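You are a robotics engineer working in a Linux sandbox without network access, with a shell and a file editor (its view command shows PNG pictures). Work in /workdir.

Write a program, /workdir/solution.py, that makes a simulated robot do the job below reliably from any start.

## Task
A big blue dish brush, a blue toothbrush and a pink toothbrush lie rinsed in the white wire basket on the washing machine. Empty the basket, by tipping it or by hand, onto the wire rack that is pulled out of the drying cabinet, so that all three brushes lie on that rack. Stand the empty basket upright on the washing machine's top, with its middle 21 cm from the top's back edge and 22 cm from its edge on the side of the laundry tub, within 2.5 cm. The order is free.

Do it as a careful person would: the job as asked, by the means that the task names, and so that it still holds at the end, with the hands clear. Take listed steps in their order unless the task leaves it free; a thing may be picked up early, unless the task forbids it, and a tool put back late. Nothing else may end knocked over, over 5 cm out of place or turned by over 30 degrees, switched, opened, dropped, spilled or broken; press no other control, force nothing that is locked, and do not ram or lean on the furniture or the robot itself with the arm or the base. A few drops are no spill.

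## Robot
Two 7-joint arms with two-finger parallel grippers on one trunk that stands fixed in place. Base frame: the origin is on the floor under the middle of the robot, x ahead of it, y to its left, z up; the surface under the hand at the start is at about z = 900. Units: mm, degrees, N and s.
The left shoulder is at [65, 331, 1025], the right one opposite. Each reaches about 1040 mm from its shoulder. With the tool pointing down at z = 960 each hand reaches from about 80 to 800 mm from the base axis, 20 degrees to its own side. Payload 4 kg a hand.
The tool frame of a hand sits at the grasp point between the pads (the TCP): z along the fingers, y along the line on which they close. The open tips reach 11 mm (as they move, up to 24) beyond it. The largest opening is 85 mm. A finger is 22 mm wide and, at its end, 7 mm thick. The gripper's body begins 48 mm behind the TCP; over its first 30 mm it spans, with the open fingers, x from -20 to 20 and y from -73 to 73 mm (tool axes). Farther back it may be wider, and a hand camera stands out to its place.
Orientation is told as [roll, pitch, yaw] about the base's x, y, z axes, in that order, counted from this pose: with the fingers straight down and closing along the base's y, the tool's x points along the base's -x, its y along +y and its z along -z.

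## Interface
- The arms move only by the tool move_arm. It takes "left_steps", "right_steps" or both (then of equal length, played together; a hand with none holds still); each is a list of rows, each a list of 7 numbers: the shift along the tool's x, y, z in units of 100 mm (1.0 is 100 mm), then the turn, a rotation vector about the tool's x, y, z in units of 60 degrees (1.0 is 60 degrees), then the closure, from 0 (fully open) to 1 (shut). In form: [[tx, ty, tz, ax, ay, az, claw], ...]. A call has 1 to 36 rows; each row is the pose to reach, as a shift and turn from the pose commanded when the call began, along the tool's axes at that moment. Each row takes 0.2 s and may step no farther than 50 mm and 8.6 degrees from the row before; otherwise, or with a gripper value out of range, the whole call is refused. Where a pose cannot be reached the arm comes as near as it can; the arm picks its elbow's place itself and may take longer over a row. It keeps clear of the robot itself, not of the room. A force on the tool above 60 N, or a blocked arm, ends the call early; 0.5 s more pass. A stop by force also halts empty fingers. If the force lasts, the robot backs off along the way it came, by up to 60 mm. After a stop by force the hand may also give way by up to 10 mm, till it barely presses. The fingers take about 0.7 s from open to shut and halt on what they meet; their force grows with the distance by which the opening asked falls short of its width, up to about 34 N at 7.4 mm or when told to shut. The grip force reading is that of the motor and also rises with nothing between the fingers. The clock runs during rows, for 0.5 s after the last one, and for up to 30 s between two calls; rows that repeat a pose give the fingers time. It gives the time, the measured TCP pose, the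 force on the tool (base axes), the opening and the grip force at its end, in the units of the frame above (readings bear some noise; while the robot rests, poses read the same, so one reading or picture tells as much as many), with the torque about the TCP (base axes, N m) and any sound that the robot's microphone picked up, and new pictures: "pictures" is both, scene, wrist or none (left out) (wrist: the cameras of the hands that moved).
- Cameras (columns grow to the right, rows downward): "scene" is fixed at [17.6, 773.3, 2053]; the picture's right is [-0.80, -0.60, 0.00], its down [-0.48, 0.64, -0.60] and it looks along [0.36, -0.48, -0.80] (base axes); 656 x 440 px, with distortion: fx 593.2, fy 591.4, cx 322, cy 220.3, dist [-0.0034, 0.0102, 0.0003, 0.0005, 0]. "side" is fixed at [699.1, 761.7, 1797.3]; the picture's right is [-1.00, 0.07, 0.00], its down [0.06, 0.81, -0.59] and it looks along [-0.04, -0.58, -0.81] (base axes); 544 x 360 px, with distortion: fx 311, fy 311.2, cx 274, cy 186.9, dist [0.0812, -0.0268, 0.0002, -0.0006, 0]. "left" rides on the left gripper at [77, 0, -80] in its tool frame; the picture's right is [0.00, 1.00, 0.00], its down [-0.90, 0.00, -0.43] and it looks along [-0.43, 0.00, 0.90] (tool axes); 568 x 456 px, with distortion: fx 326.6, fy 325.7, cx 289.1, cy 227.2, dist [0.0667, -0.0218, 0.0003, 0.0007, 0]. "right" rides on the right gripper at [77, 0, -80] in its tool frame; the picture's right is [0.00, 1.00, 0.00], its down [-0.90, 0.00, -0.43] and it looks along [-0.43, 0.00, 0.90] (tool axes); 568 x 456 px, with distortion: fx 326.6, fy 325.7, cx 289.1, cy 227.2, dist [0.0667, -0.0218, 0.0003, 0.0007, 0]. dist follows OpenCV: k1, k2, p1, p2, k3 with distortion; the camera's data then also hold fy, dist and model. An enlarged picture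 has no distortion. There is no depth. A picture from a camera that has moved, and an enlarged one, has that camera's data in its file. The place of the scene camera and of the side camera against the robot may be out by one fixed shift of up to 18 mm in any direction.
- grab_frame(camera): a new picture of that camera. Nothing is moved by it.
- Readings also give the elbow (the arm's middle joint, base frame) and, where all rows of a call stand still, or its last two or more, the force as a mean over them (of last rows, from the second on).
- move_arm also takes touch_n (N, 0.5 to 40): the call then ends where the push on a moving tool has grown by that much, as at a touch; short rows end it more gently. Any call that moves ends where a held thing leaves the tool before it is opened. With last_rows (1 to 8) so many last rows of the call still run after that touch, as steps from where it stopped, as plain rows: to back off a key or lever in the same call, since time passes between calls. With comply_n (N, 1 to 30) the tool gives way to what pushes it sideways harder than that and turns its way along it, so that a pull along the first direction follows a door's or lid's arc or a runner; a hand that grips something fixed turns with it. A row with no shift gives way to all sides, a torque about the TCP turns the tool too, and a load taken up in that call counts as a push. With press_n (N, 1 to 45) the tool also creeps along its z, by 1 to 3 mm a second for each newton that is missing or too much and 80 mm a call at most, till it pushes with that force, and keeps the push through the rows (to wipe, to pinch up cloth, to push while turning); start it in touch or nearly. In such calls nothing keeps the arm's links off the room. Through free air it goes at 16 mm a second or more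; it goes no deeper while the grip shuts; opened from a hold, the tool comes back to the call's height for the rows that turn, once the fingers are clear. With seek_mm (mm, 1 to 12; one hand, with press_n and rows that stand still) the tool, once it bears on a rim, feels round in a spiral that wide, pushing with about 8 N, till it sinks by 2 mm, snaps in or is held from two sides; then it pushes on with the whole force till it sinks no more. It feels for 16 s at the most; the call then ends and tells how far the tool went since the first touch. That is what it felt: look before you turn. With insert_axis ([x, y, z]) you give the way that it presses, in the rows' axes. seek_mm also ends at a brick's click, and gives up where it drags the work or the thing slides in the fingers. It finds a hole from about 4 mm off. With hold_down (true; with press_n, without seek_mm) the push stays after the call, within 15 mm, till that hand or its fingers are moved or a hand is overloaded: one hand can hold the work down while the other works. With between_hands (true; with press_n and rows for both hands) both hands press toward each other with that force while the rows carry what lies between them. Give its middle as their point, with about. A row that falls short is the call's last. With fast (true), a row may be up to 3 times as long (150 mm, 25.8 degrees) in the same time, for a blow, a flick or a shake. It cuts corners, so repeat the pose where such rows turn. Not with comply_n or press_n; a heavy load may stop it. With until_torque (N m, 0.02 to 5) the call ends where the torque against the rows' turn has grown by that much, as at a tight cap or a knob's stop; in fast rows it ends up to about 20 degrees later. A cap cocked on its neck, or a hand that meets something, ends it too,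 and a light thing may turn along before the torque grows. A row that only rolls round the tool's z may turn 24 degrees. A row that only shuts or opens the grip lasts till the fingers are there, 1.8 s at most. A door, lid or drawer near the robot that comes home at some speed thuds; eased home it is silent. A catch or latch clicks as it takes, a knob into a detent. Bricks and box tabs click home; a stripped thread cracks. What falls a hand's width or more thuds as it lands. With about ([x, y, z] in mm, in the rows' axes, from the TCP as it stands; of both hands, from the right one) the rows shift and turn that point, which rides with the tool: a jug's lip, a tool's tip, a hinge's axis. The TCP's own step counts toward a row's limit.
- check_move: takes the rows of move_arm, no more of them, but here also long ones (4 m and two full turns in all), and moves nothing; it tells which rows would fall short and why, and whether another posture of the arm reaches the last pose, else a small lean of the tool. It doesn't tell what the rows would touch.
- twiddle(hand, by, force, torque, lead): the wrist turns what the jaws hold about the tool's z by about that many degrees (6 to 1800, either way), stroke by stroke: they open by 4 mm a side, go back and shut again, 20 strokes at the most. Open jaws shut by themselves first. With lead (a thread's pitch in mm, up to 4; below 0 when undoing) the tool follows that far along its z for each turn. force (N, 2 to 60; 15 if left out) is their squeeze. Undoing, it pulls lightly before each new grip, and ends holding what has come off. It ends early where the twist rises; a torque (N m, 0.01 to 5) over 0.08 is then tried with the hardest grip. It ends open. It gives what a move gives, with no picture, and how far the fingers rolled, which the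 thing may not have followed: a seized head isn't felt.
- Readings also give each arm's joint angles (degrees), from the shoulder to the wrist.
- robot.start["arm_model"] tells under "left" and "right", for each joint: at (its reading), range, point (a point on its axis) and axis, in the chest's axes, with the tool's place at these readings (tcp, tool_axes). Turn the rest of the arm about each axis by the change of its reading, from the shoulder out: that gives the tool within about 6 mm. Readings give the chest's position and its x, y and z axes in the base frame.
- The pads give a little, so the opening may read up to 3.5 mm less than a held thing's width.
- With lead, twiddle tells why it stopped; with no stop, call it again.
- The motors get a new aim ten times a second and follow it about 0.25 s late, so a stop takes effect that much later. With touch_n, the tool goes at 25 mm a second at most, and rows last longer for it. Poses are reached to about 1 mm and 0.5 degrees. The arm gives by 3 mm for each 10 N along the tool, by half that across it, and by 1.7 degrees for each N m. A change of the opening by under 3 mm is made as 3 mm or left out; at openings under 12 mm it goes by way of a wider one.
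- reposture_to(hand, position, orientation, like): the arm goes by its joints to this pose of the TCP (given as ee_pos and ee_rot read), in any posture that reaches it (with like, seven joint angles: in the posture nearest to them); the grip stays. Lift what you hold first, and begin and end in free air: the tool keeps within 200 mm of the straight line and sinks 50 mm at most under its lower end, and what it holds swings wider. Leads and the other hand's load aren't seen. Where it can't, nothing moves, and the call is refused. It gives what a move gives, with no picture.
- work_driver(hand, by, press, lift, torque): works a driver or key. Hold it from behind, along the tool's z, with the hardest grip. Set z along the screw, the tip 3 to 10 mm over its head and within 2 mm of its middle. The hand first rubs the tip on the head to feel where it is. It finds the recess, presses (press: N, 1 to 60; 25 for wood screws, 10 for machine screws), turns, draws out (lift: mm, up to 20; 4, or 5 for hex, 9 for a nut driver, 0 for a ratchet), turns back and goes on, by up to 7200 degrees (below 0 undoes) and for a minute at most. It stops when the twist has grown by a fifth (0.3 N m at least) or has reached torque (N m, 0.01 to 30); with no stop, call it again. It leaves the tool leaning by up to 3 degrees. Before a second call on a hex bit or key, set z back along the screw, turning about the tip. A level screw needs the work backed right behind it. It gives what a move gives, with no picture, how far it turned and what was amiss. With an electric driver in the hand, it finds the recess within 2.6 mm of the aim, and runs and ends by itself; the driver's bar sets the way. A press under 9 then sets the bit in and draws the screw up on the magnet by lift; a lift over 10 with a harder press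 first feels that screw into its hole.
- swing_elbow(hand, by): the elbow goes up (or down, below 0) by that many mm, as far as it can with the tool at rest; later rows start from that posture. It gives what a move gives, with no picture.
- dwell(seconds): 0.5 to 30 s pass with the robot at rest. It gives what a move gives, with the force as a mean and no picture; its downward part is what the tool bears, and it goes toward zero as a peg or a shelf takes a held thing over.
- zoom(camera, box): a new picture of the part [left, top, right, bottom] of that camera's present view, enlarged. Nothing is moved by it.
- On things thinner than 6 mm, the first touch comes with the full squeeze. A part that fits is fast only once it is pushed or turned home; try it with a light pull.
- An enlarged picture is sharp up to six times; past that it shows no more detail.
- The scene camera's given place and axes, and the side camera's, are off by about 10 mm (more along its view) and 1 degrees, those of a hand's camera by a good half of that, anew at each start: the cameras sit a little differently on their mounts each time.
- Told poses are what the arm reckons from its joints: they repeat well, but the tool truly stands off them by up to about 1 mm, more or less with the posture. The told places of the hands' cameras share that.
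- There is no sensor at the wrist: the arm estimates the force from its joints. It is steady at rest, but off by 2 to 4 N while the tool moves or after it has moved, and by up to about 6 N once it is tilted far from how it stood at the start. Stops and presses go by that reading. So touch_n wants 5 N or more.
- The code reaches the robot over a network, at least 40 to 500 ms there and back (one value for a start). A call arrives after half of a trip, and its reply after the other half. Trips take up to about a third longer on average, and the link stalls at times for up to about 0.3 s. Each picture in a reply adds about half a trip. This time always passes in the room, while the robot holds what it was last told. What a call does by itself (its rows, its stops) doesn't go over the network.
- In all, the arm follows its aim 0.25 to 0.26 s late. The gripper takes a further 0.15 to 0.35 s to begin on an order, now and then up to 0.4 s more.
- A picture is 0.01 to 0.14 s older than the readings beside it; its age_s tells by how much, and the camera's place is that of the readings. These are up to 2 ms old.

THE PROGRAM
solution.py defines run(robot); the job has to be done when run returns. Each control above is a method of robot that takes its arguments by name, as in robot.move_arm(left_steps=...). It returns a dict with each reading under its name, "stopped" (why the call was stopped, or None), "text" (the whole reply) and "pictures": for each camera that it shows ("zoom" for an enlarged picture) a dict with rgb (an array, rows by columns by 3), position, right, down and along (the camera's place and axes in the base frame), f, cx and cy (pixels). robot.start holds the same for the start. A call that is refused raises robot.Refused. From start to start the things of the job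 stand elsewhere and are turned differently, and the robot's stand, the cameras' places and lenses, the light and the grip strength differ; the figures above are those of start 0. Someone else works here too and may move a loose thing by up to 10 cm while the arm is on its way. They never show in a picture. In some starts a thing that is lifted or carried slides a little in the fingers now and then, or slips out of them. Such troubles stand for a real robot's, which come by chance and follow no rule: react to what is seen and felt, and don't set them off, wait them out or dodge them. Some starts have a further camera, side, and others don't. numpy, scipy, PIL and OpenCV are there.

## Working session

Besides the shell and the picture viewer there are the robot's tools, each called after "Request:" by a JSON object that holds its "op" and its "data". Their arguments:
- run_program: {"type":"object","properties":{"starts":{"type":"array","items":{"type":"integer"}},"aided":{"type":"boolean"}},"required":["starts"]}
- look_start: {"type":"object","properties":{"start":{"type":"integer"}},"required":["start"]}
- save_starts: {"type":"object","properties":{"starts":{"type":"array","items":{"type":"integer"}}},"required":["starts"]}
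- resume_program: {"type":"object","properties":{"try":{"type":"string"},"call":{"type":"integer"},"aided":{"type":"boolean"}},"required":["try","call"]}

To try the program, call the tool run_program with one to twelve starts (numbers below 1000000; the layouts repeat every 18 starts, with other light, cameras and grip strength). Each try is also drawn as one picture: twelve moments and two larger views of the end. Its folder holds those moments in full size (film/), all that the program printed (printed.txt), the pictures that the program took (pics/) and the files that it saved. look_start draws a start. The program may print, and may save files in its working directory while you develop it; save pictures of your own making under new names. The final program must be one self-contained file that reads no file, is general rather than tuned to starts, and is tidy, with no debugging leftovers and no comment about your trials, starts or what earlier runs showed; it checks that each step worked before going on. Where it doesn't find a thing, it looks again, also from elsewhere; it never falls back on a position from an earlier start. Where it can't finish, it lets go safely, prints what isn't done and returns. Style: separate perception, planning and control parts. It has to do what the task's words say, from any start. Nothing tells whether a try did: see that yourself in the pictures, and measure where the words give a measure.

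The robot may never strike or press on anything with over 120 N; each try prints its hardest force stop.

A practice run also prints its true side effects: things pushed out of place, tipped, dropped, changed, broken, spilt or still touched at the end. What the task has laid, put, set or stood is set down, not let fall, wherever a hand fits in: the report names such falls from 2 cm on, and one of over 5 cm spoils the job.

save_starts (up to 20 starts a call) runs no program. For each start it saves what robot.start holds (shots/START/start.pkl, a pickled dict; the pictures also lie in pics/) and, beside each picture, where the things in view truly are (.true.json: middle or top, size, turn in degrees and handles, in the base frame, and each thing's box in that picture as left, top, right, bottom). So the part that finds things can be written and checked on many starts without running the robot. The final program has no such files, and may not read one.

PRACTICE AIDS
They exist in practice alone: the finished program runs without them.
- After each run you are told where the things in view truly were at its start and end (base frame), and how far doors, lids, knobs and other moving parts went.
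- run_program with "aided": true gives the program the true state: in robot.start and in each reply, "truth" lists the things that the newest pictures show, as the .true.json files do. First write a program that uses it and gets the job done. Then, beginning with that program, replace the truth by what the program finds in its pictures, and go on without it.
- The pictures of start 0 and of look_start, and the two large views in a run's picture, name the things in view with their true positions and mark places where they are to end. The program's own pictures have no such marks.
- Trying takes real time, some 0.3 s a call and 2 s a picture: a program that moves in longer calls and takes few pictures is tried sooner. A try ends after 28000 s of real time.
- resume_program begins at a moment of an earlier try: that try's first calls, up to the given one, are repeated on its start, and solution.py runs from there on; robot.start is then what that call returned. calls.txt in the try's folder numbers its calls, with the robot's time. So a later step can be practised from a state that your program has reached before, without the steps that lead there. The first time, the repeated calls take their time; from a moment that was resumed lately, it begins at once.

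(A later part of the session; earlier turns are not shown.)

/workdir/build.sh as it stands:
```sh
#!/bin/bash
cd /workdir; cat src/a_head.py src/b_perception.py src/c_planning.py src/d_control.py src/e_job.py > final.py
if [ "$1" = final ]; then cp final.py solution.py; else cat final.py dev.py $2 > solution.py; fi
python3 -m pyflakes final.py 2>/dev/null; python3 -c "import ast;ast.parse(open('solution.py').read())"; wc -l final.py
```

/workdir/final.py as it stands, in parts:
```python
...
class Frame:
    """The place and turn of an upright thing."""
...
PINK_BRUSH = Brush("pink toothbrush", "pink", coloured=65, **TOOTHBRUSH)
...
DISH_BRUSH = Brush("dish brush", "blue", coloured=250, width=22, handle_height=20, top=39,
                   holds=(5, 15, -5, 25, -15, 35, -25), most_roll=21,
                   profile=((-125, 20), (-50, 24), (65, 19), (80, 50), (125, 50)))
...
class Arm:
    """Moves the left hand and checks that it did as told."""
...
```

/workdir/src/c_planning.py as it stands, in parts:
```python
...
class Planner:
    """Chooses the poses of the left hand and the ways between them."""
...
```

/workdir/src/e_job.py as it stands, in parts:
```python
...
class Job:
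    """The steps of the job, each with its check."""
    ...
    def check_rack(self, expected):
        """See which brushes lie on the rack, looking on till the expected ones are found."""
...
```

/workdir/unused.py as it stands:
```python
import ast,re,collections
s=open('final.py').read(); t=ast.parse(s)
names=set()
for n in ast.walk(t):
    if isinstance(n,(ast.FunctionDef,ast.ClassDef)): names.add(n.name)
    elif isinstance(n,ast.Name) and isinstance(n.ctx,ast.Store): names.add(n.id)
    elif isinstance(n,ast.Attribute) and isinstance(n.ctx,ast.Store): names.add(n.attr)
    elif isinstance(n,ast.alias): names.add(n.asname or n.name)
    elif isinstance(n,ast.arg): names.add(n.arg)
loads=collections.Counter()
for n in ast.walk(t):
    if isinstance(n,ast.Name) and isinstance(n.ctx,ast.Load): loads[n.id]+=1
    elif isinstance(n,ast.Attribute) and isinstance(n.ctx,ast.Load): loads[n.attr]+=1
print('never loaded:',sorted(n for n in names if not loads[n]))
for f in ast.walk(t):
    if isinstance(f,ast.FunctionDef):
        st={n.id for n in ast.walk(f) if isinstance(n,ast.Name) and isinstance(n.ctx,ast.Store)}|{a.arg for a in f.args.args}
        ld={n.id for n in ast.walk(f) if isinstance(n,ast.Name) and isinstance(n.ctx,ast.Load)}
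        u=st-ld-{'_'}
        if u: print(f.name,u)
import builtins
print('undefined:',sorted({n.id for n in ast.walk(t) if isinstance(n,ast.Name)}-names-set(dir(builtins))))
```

Request:
{"op": "resume_program", "data": {"try": "031_start39", "call": 99, "aided": true}}

```text
start 39: the program ran to its end; ended at 461 s after 83 calls; force stops 0; side effects: none; picture: runs/035_start39/film.png
truly, at the start (base frame, mm): dish brush middle [688.0, 208.0, 876.0], turned 0.0 degrees; top of the middle drying rack top [420.0, -335.0, 900.0], turned -90.0 degrees; toothbrush middle [658.0, 143.0, 864.0], turned 0.0 degrees; toothbrush middle [728.0, 168.0, 864.0], turned 0.0 degrees; freezer basket middle [688.0, 173.0, 935.0], turned -90.0 degrees; washing machine top top [775.0, 250.0, 850.0], turned -90.0 degrees; middle drying rack middle [420.0, -335.0, 896.0], slid to 360.0 (shut 0.0, open 360.0); washing machine program dial middle [486.0, 255.0, 776.0], turned to 0.0 degrees (shut 0.0, open 315.0); washing machine start button middle [494.0, -5.0, 760.0], slid to -0.0 (shut 0.0, open 2.0); washing machine power button middle [494.0, 100.0, 760.0], slid to -0.0 (shut 0.0, open 2.0)
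truly, at the end (base frame, mm): dish brush middle [249.0, -264.0, 920.0], turned -90.0 degrees; top of the middle drying rack top [420.0, -335.0, 900.0], turned -90.0 degrees; toothbrush middle [321.0, -296.0, 908.0], turned -89.0 degrees; toothbrush middle [698.0, 357.0, 864.0], turned -3.0 degrees; freezer basket middle [687.0, 274.0, 935.0], turned -87.0 degrees; washing machine top top [775.0, 250.0, 850.0], turned -90.0 degrees; laundry tablet middle [907.0, 209.0, 1389.0], turned -78.0 degrees; laundry tablet middle [899.0, 123.0, 1389.0], turned -85.0 degrees; washing machine program dial middle [486.0, 255.0, 776.0], turned to 0.0 degrees (shut 0.0, open 315.0); washing machine soap drawer middle [577.0, 435.0, 770.0], slid to 0.0 (shut 0.0, open 200.0)
truly, parts that move: middle drying rack slides from 0 (shut) to 360 (open) mm: 360 at the start, 360 to 360 on the way, 360 at the end; washing machine program dial turns from 0 (shut) to 315 (open) degrees: 0 at the start, 0 to 0 on the way, 0 at the end; washing machine start button slides from 0 (shut) to 2 (open) mm: -0 at the start, -0 to -0 on the way, -0 at the end; washing machine power button slides from 0 (shut) to 2 (open) mm: -0 at the start, -0 to -0 on the way, -0 at the end; washing machine soap drawer slides from 0 (shut) to 200 (open) mm: 0 at the start, 0 to 0 on the way, 0 at the end
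start [-27.0, -92.5, 6.0] 1 [([683.0, 186.0, 864.0], -1.0, 11), ([677.0, 278.0, 935.0], -90.0, 0)]
(6, 12, 18, 12, 6, 0) [-29.1, -92.0, 6.0] 4 [([683.0, 188.0, 864.0], 2.0, 0), ([679.0, 277.0, 935.0], -90.0, 0)]
(7, 14, 21, 14, 7, 0) [-27.1, -34.4, 6.0] 7 [([686.0, 247.0, 864.0], 7.0, 0), ([681.0, 277.0, 935.0], -89.0, 0)]
(7, 14, 21, 14, 7, 0) [-25.0, 16.4, 6.0] 25 [([685.0, 308.0, 864.0], 24.0, 0), ([681.0, 277.0, 935.0], -89.0, 0)]
(7, 14, 21, 21, 14, 7, 0) [-19.7, -92.5, 6.0] 3 [([696.0, 186.0, 864.0], 1.0, 0), ([682.0, 277.0, 935.0], -89.0, 0)]
(7, 14, 21, 14, 7, 0) [-19.6, -20.5, 6.0] 10 [([695.0, 261.0, 864.0], 8.0, 0), ([683.0, 276.0, 935.0], -89.0, 0)]
(7, 14, 21, 21, 14, 7, 0) [-19.4, 70.9, 6.0] 12 [([693.0, 352.0, 864.0], 11.0, 11), ([684.0, 275.0, 935.0], -88.0, 0)]
(7, 14, 21, 14, 7, 0) [-17.8, -19.9, 6.0] 12 [([700.0, 260.0, 864.0], 10.0, 11), ([685.0, 274.0, 935.0], -88.0, 0)]
(7, 14, 19, 19, 14, 7, 0) [-15.1, 85.7, 6.0] -3 [([698.0, 357.0, 864.0], -3.0, 0), ([687.0, 274.0, 935.0], -87.0, 0)]
```

```bash
cd /workdir && cat > x10.py <<'EOF'

Arm.shoulder = np.array([65.4, 330.9, 1024.9])
def _survey(job):
    sc = job.scene
    sc.washer, sc.rack, sc.basket = Frame(774.2, 249.8, 850, 0.2), Frame(420, -335, 901.5, 0), Frame(678.3, 279.9, 850, 0.2)
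    job.offset = np.array([-1.7, 4.8, 3.6, 0.1, 0.4, -0.2]); job.check_rack([DISH_BRUSH, PINK_BRUSH])
Job.survey = _survey
EOF
./build.sh dev x10.py
```

```text
1410 final.py
```

Request:
{"op": "resume_program", "data": {"try": "031_start39", "call": 85, "aided": true}}

```text
start 39: the program ran to its end; ended at 392 s after 65 calls; force stops 0; side effects: none; picture: runs/036_start39/film.png
truly, at the start (base frame, mm): dish brush middle [688.0, 208.0, 876.0], turned 0.0 degrees; top of the middle drying rack top [420.0, -335.0, 900.0], turned -90.0 degrees; toothbrush middle [658.0, 143.0, 864.0], turned 0.0 degrees; toothbrush middle [728.0, 168.0, 864.0], turned 0.0 degrees; freezer basket middle [688.0, 173.0, 935.0], turned -90.0 degrees; washing machine top top [775.0, 250.0, 850.0], turned -90.0 degrees; middle drying rack middle [420.0, -335.0, 896.0], slid to 360.0 (shut 0.0, open 360.0); washing machine program dial middle [486.0, 255.0, 776.0], turned to 0.0 degrees (shut 0.0, open 315.0); washing machine start button middle [494.0, -5.0, 760.0], slid to -0.0 (shut 0.0, open 2.0); washing machine power button middle [494.0, 100.0, 760.0], slid to -0.0 (shut 0.0, open 2.0)
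truly, at the end (base frame, mm): dish brush middle [249.0, -264.0, 920.0], turned -90.0 degrees; top of the middle drying rack top [420.0, -335.0, 900.0], turned -90.0 degrees; toothbrush middle [321.0, -296.0, 908.0], turned -89.0 degrees; toothbrush middle [377.0, -293.0, 908.0], turned -90.0 degrees; freezer basket middle [838.0, 327.0, 935.0], turned -90.0 degrees; washing machine top top [775.0, 250.0, 850.0], turned -90.0 degrees; middle drying rack middle [420.0, -335.0, 896.0], slid to 360.0 (shut 0.0, open 360.0)
truly, parts that move: middle drying rack slides from 0 (shut) to 360 (open) mm: 360 at the start, 360 to 360 on the way, 360 at the end; washing machine program dial turns from 0 (shut) to 315 (open) degrees: 0 at the start, 0 to 0 on the way, 0 at the end; washing machine start button slides from 0 (shut) to 2 (open) mm: -0 at the start, -0 to -0 on the way, -0 at the end; washing machine power button slides from 0 (shut) to 2 (open) mm: -0 at the start, -0 to -0 on the way, -0 at the end; drying cabinet door turns from 0 (shut) to 86 (open) degrees: 86 at the start, 86 to 86 on the way, 86 at the end; washing machine soap drawer slides from 0 (shut) to 200 (open) mm: 0 at the start, 0 to 0 on the way, 0 at the end
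Done.
```

```bash
cd /workdir && ./build.sh dev && awk 'length>100{print FILENAME": "FNR}' final.py; python3 unused.py
```

```text
1410 final.py
final.py: 928
never loaded: ['_', '__init__', 'run', 'score']
scan {'score'}
undefined: ['trouble']
```

Request:
{"op": "run_program", "data": {"starts": [54,55,56,57,58,59,60,61,62,63,64,65]}}

```text
start 54: the program ran to its end; ended at 206 s after 84 calls; force stops 0; side effects: none; picture: runs/037_start54/film.png
truly, at the start (base frame, mm): dish brush middle [727.0, 396.0, 876.0], turned 0.0 degrees; top of the middle drying rack top [470.0, -285.0, 900.0], turned -90.0 degrees; toothbrush middle [697.0, 331.0, 864.0], turned 0.0 degrees; toothbrush middle [767.0, 356.0, 864.0], turned 0.0 degrees; freezer basket middle [727.0, 361.0, 935.0], turned -90.0 degrees; washing machine top top [825.0, 300.0, 850.0], turned -90.0 degrees; middle drying rack middle [470.0, -285.0, 896.0], slid to 360.0 (shut 0.0, open 360.0); washing machine start button middle [544.0, 45.0, 760.0], slid to -0.0 (shut 0.0, open 2.0); washing machine program dial middle [536.0, 305.0, 776.0], turned to 0.0 degrees (shut 0.0, open 315.0); washing machine power button middle [544.0, 150.0, 760.0], slid to -0.0 (shut 0.0, open 2.0); washing machine soap drawer middle [627.0, 485.0, 770.0], slid to 0.0 (shut 0.0, open 200.0)
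truly, at the end (base frame, mm): dish brush middle [300.0, -218.0, 920.0], turned -89.0 degrees; top of the middle drying rack top [470.0, -285.0, 900.0], turned -90.0 degrees; toothbrush middle [368.0, -251.0, 908.0], turned -90.0 degrees; toothbrush middle [419.0, -249.0, 908.0], turned -92.0 degrees; freezer basket middle [886.0, 374.0, 935.0], turned -90.0 degrees; washing machine top top [825.0, 300.0, 850.0], turned -90.0 degrees; middle drying rack middle [470.0, -285.0, 896.0], slid to 360.0 (shut 0.0, open 360.0)
truly, parts that move: middle drying rack slides from 0 (shut) to 360 (open) mm: 360 at the start, 360 to 360 on the way, 360 at the end; washing machine start button slides from 0 (shut) to 2 (open) mm: -0 at the start, -0 to -0 on the way, -0 at the end; washing machine program dial turns from 0 (shut) to 315 (open) degrees: 0 at the start, 0 to 0 on the way, 0 at the end; washing machine power button slides from 0 (shut) to 2 (open) mm: -0 at the start, -0 to -0 on the way, -0 at the end; washing machine soap drawer slides from 0 (shut) to 200 (open) mm: 0 at the start, 0 to 0 on the way, 0 at the end; drying cabinet door turns from 0 (shut) to 86 (open) degrees: 86 at the start, 86 to 86 on the way, 86 at the end
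Done.

start 55: the program ran to its end; ended at 207 s after 86 calls; force stops 0; side effects: none; picture: runs/037_start55/film.png
truly, at the start (base frame, mm): dish brush middle [658.0, 289.0, 876.0], turned 0.0 degrees; top of the middle drying rack top [420.0, -285.0, 900.0], turned -90.0 degrees; toothbrush middle [628.0, 224.0, 864.0], turned 0.0 degrees; toothbrush middle [698.0, 249.0, 864.0], turned 0.0 degrees; freezer basket middle [658.0, 254.0, 935.0], turned -90.0 degrees; washing machine top top [775.0, 300.0, 850.0], turned -90.0 degrees; middle drying rack middle [420.0, -285.0, 896.0], slid to 360.0 (shut 0.0, open 360.0); washing machine program dial middle [486.0, 305.0, 776.0], turned to 0.0 degrees (shut 0.0, open 315.0); washing machine power button middle [494.0, 150.0, 760.0], slid to -0.0 (shut 0.0, open 2.0); washing machine soap drawer middle [577.0, 485.0, 770.0], slid to 0.0 (shut 0.0, open 200.0); washing machine start button middle [494.0, 45.0, 760.0], slid to -0.0 (shut 0.0, open 2.0)
truly, at the end (base frame, mm): dish brush middle [248.0, -218.0, 920.0], turned -89.0 degrees; top of the middle drying rack top [420.0, -285.0, 900.0], turned -90.0 degrees; toothbrush middle [319.0, -251.0, 908.0], turned -90.0 degrees; toothbrush middle [374.0, -248.0, 908.0], turned -91.0 degrees; freezer basket middle [837.0, 375.0, 935.0], turned -90.0 degrees; washing machine top top [775.0, 300.0, 850.0], turned -90.0 degrees; middle drying rack middle [420.0, -285.0, 896.0], slid to 360.0 (shut 0.0, open 360.0)
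truly, parts that move: middle drying rack slides from 0 (shut) to 360 (open) mm: 360 at the start, 360 to 360 on the way, 360 at the end; washing machine program dial turns from 0 (shut) to 315 (open) degrees: 0 at the start, 0 to 0 on the way, 0 at the end; washing machine power button slides from 0 (shut) to 2 (open) mm: -0 at the start, -0 to -0 on the way, -0 at the end; washing machine soap drawer slides from 0 (shut) to 200 (open) mm: 0 at the start, 0 to 0 on the way, 0 at the end; washing machine start button slides from 0 (shut) to 2 (open) mm: -0 at the start, -0 to -0 on the way, -0 at the end; drying cabinet door turns from 0 (shut) to 86 (open) degrees: 86 at the start, 86 to 86 on the way, 86 at the end; cold tap turns from 0 (shut) to 85 (open) degrees: 0 at the start, 0 to 0 on the way, 0 at the end
Done.

start 56: the program ran to its end; ended at 233 s after 86 calls; force stops 0; side effects: none; picture: runs/037_start56/film.png
truly, at the start (base frame, mm): dish brush middle [673.0, 237.0, 876.0], turned 0.0 degrees; top of the middle drying rack top [420.0, -285.0, 900.0], turned -90.0 degrees; toothbrush middle [643.0, 172.0, 864.0], turned 0.0 degrees; toothbrush middle [713.0, 197.0, 864.0], turned 0.0 degrees; freezer basket middle [673.0, 202.0, 935.0], turned -90.0 degrees; washing machine top top [775.0, 300.0, 850.0], turned -90.0 degrees; middle drying rack middle [420.0, -285.0, 896.0], slid to 360.0 (shut 0.0, open 360.0); washing machine program dial middle [486.0, 305.0, 776.0], turned to 0.0 degrees (shut 0.0, open 315.0); washing machine power button middle [494.0, 150.0, 760.0], slid to -0.0 (shut 0.0, open 2.0); washing machine soap drawer middle [577.0, 485.0, 770.0], slid to 0.0 (shut 0.0, open 200.0); washing machine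 start button middle [494.0, 45.0, 760.0], slid to -0.0 (shut 0.0, open 2.0)
truly, at the end (base frame, mm): dish brush middle [248.0, -215.0, 920.0], turned -90.0 degrees; top of the middle drying rack top [420.0, -285.0, 900.0], turned -90.0 degrees; toothbrush middle [319.0, -247.0, 908.0], turned -90.0 degrees; toothbrush middle [371.0, -246.0, 908.0], turned -92.0 degrees; freezer basket middle [837.0, 378.0, 935.0], turned -90.0 degrees; washing machine top top [775.0, 300.0, 850.0], turned -90.0 degrees; middle drying rack middle [420.0, -285.0, 896.0], slid to 360.0 (shut 0.0, open 360.0)
truly, parts that move: middle drying rack slides from 0 (shut) to 360 (open) mm: 360 at the start, 360 to 360 on the way, 360 at the end; washing machine program dial turns from 0 (shut) to 315 (open) degrees: 0 at the start, 0 to 0 on the way, 0 at the end; washing machine power button slides from 0 (shut) to 2 (open) mm: -0 at the start, -0 to -0 on the way, -0 at the end; washing machine soap drawer slides from 0 (shut) to 200 (open) mm: 0 at the start, 0 to 0 on the way, 0 at the end; washing machine start button slides from 0 (shut) to 2 (open) mm: -0 at the start, -0 to -0 on the way, -0 at the end; drying cabinet door turns from 0 (shut) to 86 (open) degrees: 86 at the start, 86 to 86 on the way, 86 at the end
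Done.

start 57: the program ran to its end; ended at 218 s after 85 calls; force stops 0; side effects: none; picture: runs/037_start57/film.png
truly, at the start (base frame, mm): dish brush middle [688.0, 208.0, 876.0], turned 0.0 degrees; top of the middle drying rack top [420.0, -335.0, 900.0], turned -90.0 degrees; toothbrush middle [658.0, 143.0, 864.0], turned 0.0 degrees; toothbrush middle [728.0, 168.0, 864.0], turned 0.0 degrees; freezer basket middle [688.0, 173.0, 935.0], turned -90.0 degrees; washing machine top top [775.0, 250.0, 850.0], turned -90.0 degrees; middle drying rack middle [420.0, -335.0, 896.0], slid to 360.0 (shut 0.0, open 360.0); washing machine program dial middle [486.0, 255.0, 776.0], turned to 0.0 degrees (shut 0.0, open 315.0); washing machine start button middle [494.0, -5.0, 760.0], slid to -0.0 (shut 0.0, open 2.0); washing machine soap drawer middle [577.0, 435.0, 770.0], slid to 0.0 (shut 0.0, open 200.0); washing machine power button middle [494.0, 100.0, 760.0], slid to -0.0 (shut 0.0, open 2.0)
truly, at the end (base frame, mm): dish brush middle [247.0, -265.0, 920.0], turned -90.0 degrees; top of the middle drying rack top [420.0, -335.0, 900.0], turned -90.0 degrees; toothbrush middle [320.0, -298.0, 908.0], turned -90.0 degrees; toothbrush middle [374.0, -297.0, 908.0], turned -91.0 degrees; freezer basket middle [838.0, 328.0, 935.0], turned -90.0 degrees; washing machine top top [775.0, 250.0, 850.0], turned -90.0 degrees; middle drying rack middle [420.0, -335.0, 896.0], slid to 360.0 (shut 0.0, open 360.0)
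truly, parts that move: middle drying rack slides from 0 (shut) to 360 (open) mm: 360 at the start, 360 to 360 on the way, 360 at the end; washing machine program dial turns from 0 (shut) to 315 (open) degrees: 0 at the start, 0 to 0 on the way, 0 at the end; washing machine start button slides from 0 (shut) to 2 (open) mm: -0 at the start, -0 to -0 on the way, -0 at the end; washing machine soap drawer slides from 0 (shut) to 200 (open) mm: 0 at the start, 0 to 0 on the way, 0 at the end; washing machine power button slides from 0 (shut) to 2 (open) mm: -0 at the start, -0 to -0 on the way, -0 at the end; drying cabinet door turns from 0 (shut) to 86 (open) degrees: 86 at the start, 86 to 86 on the way, 86 at the end
Done.

start 58: the program ran to its end; ended at 204 s after 85 calls; force stops 0; side effects: none; picture: runs/037_start58/film.png
truly, at the start (base frame, mm): dish brush middle [715.0, 254.0, 876.0], turned 0.0 degrees; top of the middle drying rack top [420.0, -335.0, 900.0], turned -90.0 degrees; toothbrush middle [685.0, 189.0, 864.0], turned 0.0 degrees; toothbrush middle [755.0, 214.0, 864.0], turned 0.0 degrees; freezer basket middle [715.0, 219.0, 935.0], turned -90.0 degrees; washing machine top top [775.0, 250.0, 850.0], turned -90.0 degrees; middle drying rack middle [420.0, -335.0, 896.0], slid to 360.0 (shut 0.0, open 360.0); washing machine program dial middle [486.0, 255.0, 776.0], turned to 0.0 degrees (shut 0.0, open 315.0); washing machine start button middle [494.0, -5.0, 760.0], slid to -0.0 (shut 0.0, open 2.0); washing machine power button middle [494.0, 100.0, 760.0], slid to -0.0 (shut 0.0, open 2.0); washing machine soap drawer middle [577.0, 436.0, 770.0], slid to 0.0 (shut 0.0, open 200.0)
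truly, at the end (base frame, mm): dish brush middle [246.0, -268.0, 920.0], turned -89.0 degrees; top of the middle drying rack top [420.0, -335.0, 900.0], turned -90.0 degrees; toothbrush middle [319.0, -300.0, 908.0], turned -90.0 degrees; toothbrush middle [370.0, -299.0, 908.0], turned -90.0 degrees; freezer basket middle [835.0, 327.0, 935.0], turned -90.0 degrees; washing machine top top [775.0, 250.0, 850.0], turned -90.0 degrees; middle drying rack middle [420.0, -335.0, 896.0], slid to 360.0 (shut 0.0, open 360.0)
truly, parts that move: middle drying rack slides from 0 (shut) to 360 (open) mm: 360 at the start, 360 to 360 on the way, 360 at the end; washing machine program dial turns from 0 (shut) to 315 (open) degrees: 0 at the start, 0 to 0 on the way, 0 at the end; washing machine start button slides from 0 (shut) to 2 (open) mm: -0 at the start, -0 to -0 on the way, -0 at the end; washing machine power button slides from 0 (shut) to 2 (open) mm: -0 at the start, -0 to -0 on the way, -0 at the end; washing machine soap drawer slides from 0 (shut) to 200 (open) mm: 0 at the start, 0 to 0 on the way, 0 at the end; drying cabinet door turns from 0 (shut) to 86 (open) degrees: 86 at the start, 86 to 86 on the way, 86 at the end; washing machine drum turns from 0 (shut) to 120 (open) degrees: 0 at the start, 0 to 0 on the way, 0 at the end
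Done.

start 59: the program ran to its end; ended at 225 s after 85 calls; force stops 0; side effects: none; picture: runs/037_start59/film.png
truly, at the start (base frame, mm): dish brush middle [718.0, 203.0, 876.0], turned 0.0 degrees; top of the middle drying rack top [470.0, -285.0, 900.0], turned -90.0 degrees; toothbrush middle [688.0, 138.0, 864.0], turned 0.0 degrees; toothbrush middle [758.0, 163.0, 864.0], turned 0.0 degrees; freezer basket middle [718.0, 168.0, 935.0], turned -90.0 degrees; washing machine top top [825.0, 300.0, 850.0], turned -90.0 degrees; middle drying rack middle [470.0, -285.0, 896.0], slid to 360.0 (shut 0.0, open 360.0)
truly, at the end (base frame, mm): dish brush middle [303.0, -210.0, 920.0], turned -89.0 degrees; top of the middle drying rack top [470.0, -285.0, 900.0], turned -90.0 degrees; toothbrush middle [370.0, -250.0, 908.0], turned -89.0 degrees; toothbrush middle [425.0, -249.0, 908.0], turned -90.0 degrees; freezer basket middle [890.0, 374.0, 935.0], turned -90.0 degrees; washing machine top top [825.0, 300.0, 850.0], turned -90.0 degrees; middle drying rack middle [470.0, -285.0, 896.0], slid to 360.0 (shut 0.0, open 360.0)
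truly, parts that move: middle drying rack slides from 0 (shut) to 360 (open) mm: 360 at the start, 360 to 360 on the way, 360 at the end; washing machine program dial turns from 0 (shut) to 315 (open) degrees: 0 at the start, 0 to 0 on the way, 0 at the end; washing machine start button slides from 0 (shut) to 2 (open) mm: -0 at the start, -0 to -0 on the way, -0 at the end; drying cabinet door turns from 0 (shut) to 86 (open) degrees: 86 at the start, 86 to 86 on the way, 86 at the end; washing machine soap drawer slides from 0 (shut) to 200 (open) mm: 0 at the start, 0 to 0 on the way, 0 at the end; washing machine power button slides from 0 (shut) to 2 (open) mm: -0 at the start, -0 to -0 on the way, -0 at the end; cold tap turns from 0 (shut) to 85 (open) degrees: 0 at the start, 0 to 0 on the way, 0 at the end
Done.

start 60: the program ran to its end; ended at 211 s after 84 calls; force stops 0; side effects: none; picture: runs/037_start60/film.png
truly, at the start (base frame, mm): dish brush middle [713.0, 388.0, 876.0], turned 0.0 degrees; top of the middle drying rack top [420.0, -285.0, 900.0], turned -90.0 degrees; toothbrush middle [683.0, 323.0, 864.0], turned 0.0 degrees; toothbrush middle [753.0, 348.0, 864.0], turned 0.0 degrees; freezer basket middle [713.0, 353.0, 935.0], turned -90.0 degrees; washing machine top top [775.0, 300.0, 850.0], turned -90.0 degrees; middle drying rack middle [420.0, -285.0, 896.0], slid to 360.0 (shut 0.0, open 360.0); washing machine start button middle [494.0, 45.0, 760.0], slid to -0.0 (shut 0.0, open 2.0); washing machine power button middle [494.0, 150.0, 760.0], slid to -0.0 (shut 0.0, open 2.0); washing machine program dial middle [486.0, 305.0, 776.0], turned to 0.0 degrees (shut 0.0, open 315.0)
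truly, at the end (base frame, mm): dish brush middle [248.0, -219.0, 920.0], turned -89.0 degrees; top of the middle drying rack top [420.0, -285.0, 900.0], turned -90.0 degrees; toothbrush middle [319.0, -251.0, 908.0], turned -90.0 degrees; toothbrush middle [369.0, -249.0, 908.0], turned -92.0 degrees; freezer basket middle [839.0, 374.0, 935.0], turned -90.0 degrees; washing machine top top [775.0, 300.0, 850.0], turned -90.0 degrees; middle drying rack middle [420.0, -285.0, 896.0], slid to 360.0 (shut 0.0, open 360.0)
truly, parts that move: middle drying rack slides from 0 (shut) to 360 (open) mm: 360 at the start, 360 to 360 on the way, 360 at the end; washing machine start button slides from 0 (shut) to 2 (open) mm: -0 at the start, -0 to -0 on the way, -0 at the end; washing machine power button slides from 0 (shut) to 2 (open) mm: -0 at the start, -0 to -0 on the way, -0 at the end; washing machine program dial turns from 0 (shut) to 315 (open) degrees: 0 at the start, 0 to 0 on the way, 0 at the end; drying cabinet door turns from 0 (shut) to 86 (open) degrees: 86 at the start, 86 to 86 on the way, 86 at the end; washing machine soap drawer slides from 0 (shut) to 200 (open) mm: 0 at the start, 0 to 0 on the way, 0 at the end; washing machine drum turns from 0 (shut) to 120 (open) degrees: 0 at the start, 0 to 0 on the way, 0 at the end
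Done.

start 61: the program ran to its end; ended at 211 s after 85 calls; force stops 0; side effects: none; picture: runs/037_start61/film.png
truly, at the start (base frame, mm): dish brush middle [762.0, 422.0, 876.0], turned 0.0 degrees; top of the middle drying rack top [420.0, -235.0, 900.0], turned -90.0 degrees; toothbrush middle [732.0, 357.0, 864.0], turned 0.0 degrees; toothbrush middle [802.0, 382.0, 864.0], turned 0.0 degrees; freezer basket middle [762.0, 387.0, 935.0], turned -90.0 degrees; washing machine top top [775.0, 350.0, 850.0], turned -90.0 degrees; middle drying rack middle [420.0, -235.0, 896.0], slid to 360.0 (shut 0.0, open 360.0); washing machine start button middle [494.0, 95.0, 760.0], slid to -0.0 (shut 0.0, open 2.0); washing machine power button middle [494.0, 200.0, 760.0], slid to -0.0 (shut 0.0, open 2.0); washing machine program dial middle [486.0, 355.0, 776.0], turned to 0.0 degrees (shut 0.0, open 315.0)
truly, at the end (base frame, mm): dish brush middle [247.0, -169.0, 920.0], turned -89.0 degrees; top of the middle drying rack top [420.0, -235.0, 900.0], turned -90.0 degrees; toothbrush middle [318.0, -202.0, 908.0], turned -90.0 degrees; toothbrush middle [369.0, -200.0, 908.0], turned -91.0 degrees; freezer basket middle [837.0, 425.0, 935.0], turned -90.0 degrees; washing machine top top [775.0, 350.0, 850.0], turned -90.0 degrees; middle drying rack middle [420.0, -235.0, 896.0], slid to 360.0 (shut 0.0, open 360.0)
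truly, parts that move: middle drying rack slides from 0 (shut) to 360 (open) mm: 360 at the start, 360 to 360 on the way, 360 at the end; washing machine start button slides from 0 (shut) to 2 (open) mm: -0 at the start, -0 to -0 on the way, -0 at the end; washing machine power button slides from 0 (shut) to 2 (open) mm: -0 at the start, -0 to -0 on the way, -0 at the end; washing machine program dial turns from 0 (shut) to 315 (open) degrees: 0 at the start, 0 to 0 on the way, 0 at the end; drying cabinet door turns from 0 (shut) to 86 (open) degrees: 86 at the start, 86 to 86 on the way, 86 at the end; washing machine soap drawer slides from 0 (shut) to 200 (open) mm: 0 at the start, 0 to 0 on the way, 0 at the end; washing machine drum turns from 0 (shut) to 120 (open) degrees: 0 at the start, 0 to 0 on the way, 0 at the end
Done.

start 62: the program ran to its end; ended at 228 s after 85 calls; force stops 0; side effects: none; picture: runs/037_start62/film.png
truly, at the start (base frame, mm): dish brush middle [761.0, 309.0, 876.0], turned 0.0 degrees; top of the middle drying rack top [420.0, -235.0, 900.0], turned -90.0 degrees; toothbrush middle [731.0, 244.0, 864.0], turned 0.0 degrees; toothbrush middle [801.0, 269.0, 864.0], turned 0.0 degrees; freezer basket middle [761.0, 274.0, 935.0], turned -90.0 degrees; washing machine top top [775.0, 350.0, 850.0], turned -90.0 degrees; middle drying rack middle [420.0, -235.0, 896.0], slid to 360.0 (shut 0.0, open 360.0); washing machine program dial middle [486.0, 355.0, 776.0], turned to 0.0 degrees (shut 0.0, open 315.0); washing machine power button middle [494.0, 200.0, 760.0], slid to -0.0 (shut 0.0, open 2.0); washing machine start button middle [494.0, 95.0, 760.0], slid to -0.0 (shut 0.0, open 2.0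); washing machine soap drawer middle [577.0, 535.0, 770.0], slid to 0.0 (shut 0.0, open 200.0)
truly, at the end (base frame, mm): dish brush middle [247.0, -170.0, 920.0], turned -89.0 degrees; top of the middle drying rack top [420.0, -235.0, 900.0], turned -90.0 degrees; toothbrush middle [318.0, -202.0, 908.0], turned -89.0 degrees; toothbrush middle [364.0, -200.0, 908.0], turned -92.0 degrees; freezer basket middle [836.0, 426.0, 935.0], turned -90.0 degrees; washing machine top top [775.0, 350.0, 850.0], turned -90.0 degrees; middle drying rack middle [420.0, -235.0, 896.0], slid to 360.0 (shut 0.0, open 360.0)
truly, parts that move: middle drying rack slides from 0 (shut) to 360 (open) mm: 360 at the start, 360 to 360 on the way, 360 at the end; washing machine program dial turns from 0 (shut) to 315 (open) degrees: 0 at the start, 0 to 0 on the way, 0 at the end; washing machine power button slides from 0 (shut) to 2 (open) mm: -0 at the start, -0 to -0 on the way, -0 at the end; washing machine start button slides from 0 (shut) to 2 (open) mm: -0 at the start, -0 to -0 on the way, -0 at the end; washing machine soap drawer slides from 0 (shut) to 200 (open) mm: 0 at the start, 0 to 0 on the way, 0 at the end; drying cabinet door turns from 0 (shut) to 86 (open) degrees: 86 at the start, 86 to 86 on the way, 86 at the end
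Done.

start 63: the program ran to its end; ended at 291 s after 107 calls; force stops 0; side effects: none; picture: runs/037_start63/film.png
truly, at the start (base frame, mm): dish brush middle [652.0, 261.0, 876.0], turned 0.0 degrees; top of the middle drying rack top [420.0, -235.0, 900.0], turned -90.0 degrees; toothbrush middle [622.0, 196.0, 864.0], turned 0.0 degrees; toothbrush middle [692.0, 221.0, 864.0], turned 0.0 degrees; freezer basket middle [652.0, 226.0, 935.0], turned -90.0 degrees; washing machine top top [775.0, 350.0, 850.0], turned -90.0 degrees; middle drying rack middle [420.0, -235.0, 896.0], slid to 360.0 (shut 0.0, open 360.0); washing machine start button middle [494.0, 95.0, 760.0], slid to -0.0 (shut 0.0, open 2.0); washing machine program dial middle [486.0, 355.0, 776.0], turned to 0.0 degrees (shut 0.0, open 315.0)
truly, at the end (base frame, mm): dish brush middle [246.0, -168.0, 920.0], turned -91.0 degrees; top of the middle drying rack top [420.0, -235.0, 900.0], turned -90.0 degrees; toothbrush middle [317.0, -199.0, 908.0], turned -89.0 degrees; toothbrush middle [368.0, -195.0, 908.0], turned -91.0 degrees; freezer basket middle [840.0, 428.0, 935.0], turned -89.0 degrees; washing machine top top [775.0, 350.0, 850.0], turned -90.0 degrees; middle drying rack middle [420.0, -235.0, 896.0], slid to 359.9 (shut 0.0, open 360.0)
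truly, parts that move: middle drying rack slides from 0 (shut) to 360 (open) mm: 360 at the start, 359.9 to 360 on the way, 359.9 at the end; washing machine start button slides from 0 (shut) to 2 (open) mm: -0 at the start, -0 to -0 on the way, -0 at the end; washing machine program dial turns from 0 (shut) to 315 (open) degrees: 0 at the start, 0 to 0 on the way, 0 at the end; drying cabinet door turns from 0 (shut) to 86 (open) degrees: 86 at the start, 86 to 86 on the way, 86 at the end; washing machine soap drawer slides from 0 (shut) to 200 (open) mm: 0 at the start, 0 to 0 on the way, 0 at the end; washing machine power button slides from 0 (shut) to 2 (open) mm: -0 at the start, -0 to -0 on the way, -0 at the end
Trying again: the dish brush is no longer where it was seen.
Done.

start 64: the program ran to its end; ended at 218 s after 86 calls; force stops 0; side effects: none; picture: runs/037_start64/film.png
truly, at the start (base frame, mm): dish brush middle [739.0, 200.0, 876.0], turned 0.0 degrees; top of the middle drying rack top [420.0, -235.0, 900.0], turned -90.0 degrees; toothbrush middle [709.0, 135.0, 864.0], turned 0.0 degrees; toothbrush middle [779.0, 160.0, 864.0], turned 0.0 degrees; freezer basket middle [739.0, 165.0, 935.0], turned -90.0 degrees; washing machine top top [775.0, 350.0, 850.0], turned -90.0 degrees; middle drying rack middle [420.0, -235.0, 896.0], slid to 360.0 (shut 0.0, open 360.0); washing machine power button middle [494.0, 200.0, 760.0], slid to -0.0 (shut 0.0, open 2.0); washing machine program dial middle [486.0, 355.0, 776.0], turned to 0.0 degrees (shut 0.0, open 315.0); washing machine start button middle [494.0, 95.0, 760.0], slid to -0.0 (shut 0.0, open 2.0)
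truly, at the end (base frame, mm): dish brush middle [247.0, -169.0, 920.0], turned -89.0 degrees; top of the middle drying rack top [420.0, -235.0, 900.0], turned -90.0 degrees; toothbrush middle [317.0, -201.0, 908.0], turned -90.0 degrees; toothbrush middle [371.0, -200.0, 908.0], turned -90.0 degrees; freezer basket middle [837.0, 425.0, 935.0], turned -90.0 degrees; washing machine top top [775.0, 350.0, 850.0], turned -90.0 degrees; middle drying rack middle [420.0, -235.0, 896.0], slid to 360.0 (shut 0.0, open 360.0)
truly, parts that move: middle drying rack slides from 0 (shut) to 360 (open) mm: 360 at the start, 360 to 360 on the way, 360 at the end; washing machine power button slides from 0 (shut) to 2 (open) mm: -0 at the start, -0 to -0 on the way, -0 at the end; washing machine program dial turns from 0 (shut) to 315 (open) degrees: 0 at the start, 0 to 0 on the way, 0 at the end; washing machine start button slides from 0 (shut) to 2 (open) mm: -0 at the start, -0 to -0 on the way, -0 at the end; drying cabinet door turns from 0 (shut) to 86 (open) degrees: 86 at the start, 86 to 86 on the way, 86 at the end; washing machine soap drawer slides from 0 (shut) to 200 (open) mm: 0 at the start, 0 to 0 on the way, 0 at the end
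Done.

start 65: the program ran to its end; ended at 243 s after 101 calls; force stops 0; side effects: none; picture: runs/037_start65/film.png
truly, at the start (base frame, mm): dish brush middle [652.0, 270.0, 876.0], turned 0.0 degrees; top of the middle drying rack top [420.0, -285.0, 900.0], turned -90.0 degrees; toothbrush middle [622.0, 205.0, 864.0], turned 0.0 degrees; toothbrush middle [692.0, 230.0, 864.0], turned 0.0 degrees; freezer basket middle [652.0, 235.0, 935.0], turned -90.0 degrees; washing machine top top [775.0, 300.0, 850.0], turned -90.0 degrees; middle drying rack middle [420.0, -285.0, 896.0], slid to 360.0 (shut 0.0, open 360.0); washing machine program dial middle [486.0, 305.0, 776.0], turned to 0.0 degrees (shut 0.0, open 315.0); washing machine soap drawer middle [577.0, 485.0, 770.0], slid to 0.0 (shut 0.0, open 200.0)
truly, at the end (base frame, mm): dish brush middle [252.0, -217.0, 920.0], turned -89.0 degrees; top of the middle drying rack top [420.0, -285.0, 900.0], turned -90.0 degrees; toothbrush middle [324.0, -250.0, 908.0], turned -90.0 degrees; toothbrush middle [378.0, -248.0, 908.0], turned -92.0 degrees; freezer basket middle [837.0, 376.0, 935.0], turned -90.0 degrees; washing machine top top [775.0, 300.0, 850.0], turned -90.0 degrees; middle drying rack middle [420.0, -285.0, 896.0], slid to 360.0 (shut 0.0, open 360.0)
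truly, parts that move: middle drying rack slides from 0 (shut) to 360 (open) mm: 360 at the start, 360 to 360 on the way, 360 at the end; washing machine program dial turns from 0 (shut) to 315 (open) degrees: 0 at the start, 0 to 0 on the way, 0 at the end; washing machine soap drawer slides from 0 (shut) to 200 (open) mm: 0 at the start, 0 to 0 on the way, 0 at the end; washing machine start button slides from 0 (shut) to 2 (open) mm: -0 at the start, -0 to -0 on the way, -0 at the end; drying cabinet door turns from 0 (shut) to 86 (open) degrees: 86 at the start, 86 to 86 on the way, 86 at the end; washing machine power button slides from 0 (shut) to 2 (open) mm: -0 at the start, -0 to -0 on the way, -0 at the end; cold tap turns from 0 (shut) to 85 (open) degrees: 0 at the start, 0 to 0 on the way, 0 at the end
Trying again: what the hand held has left the fingers.
Done.
```

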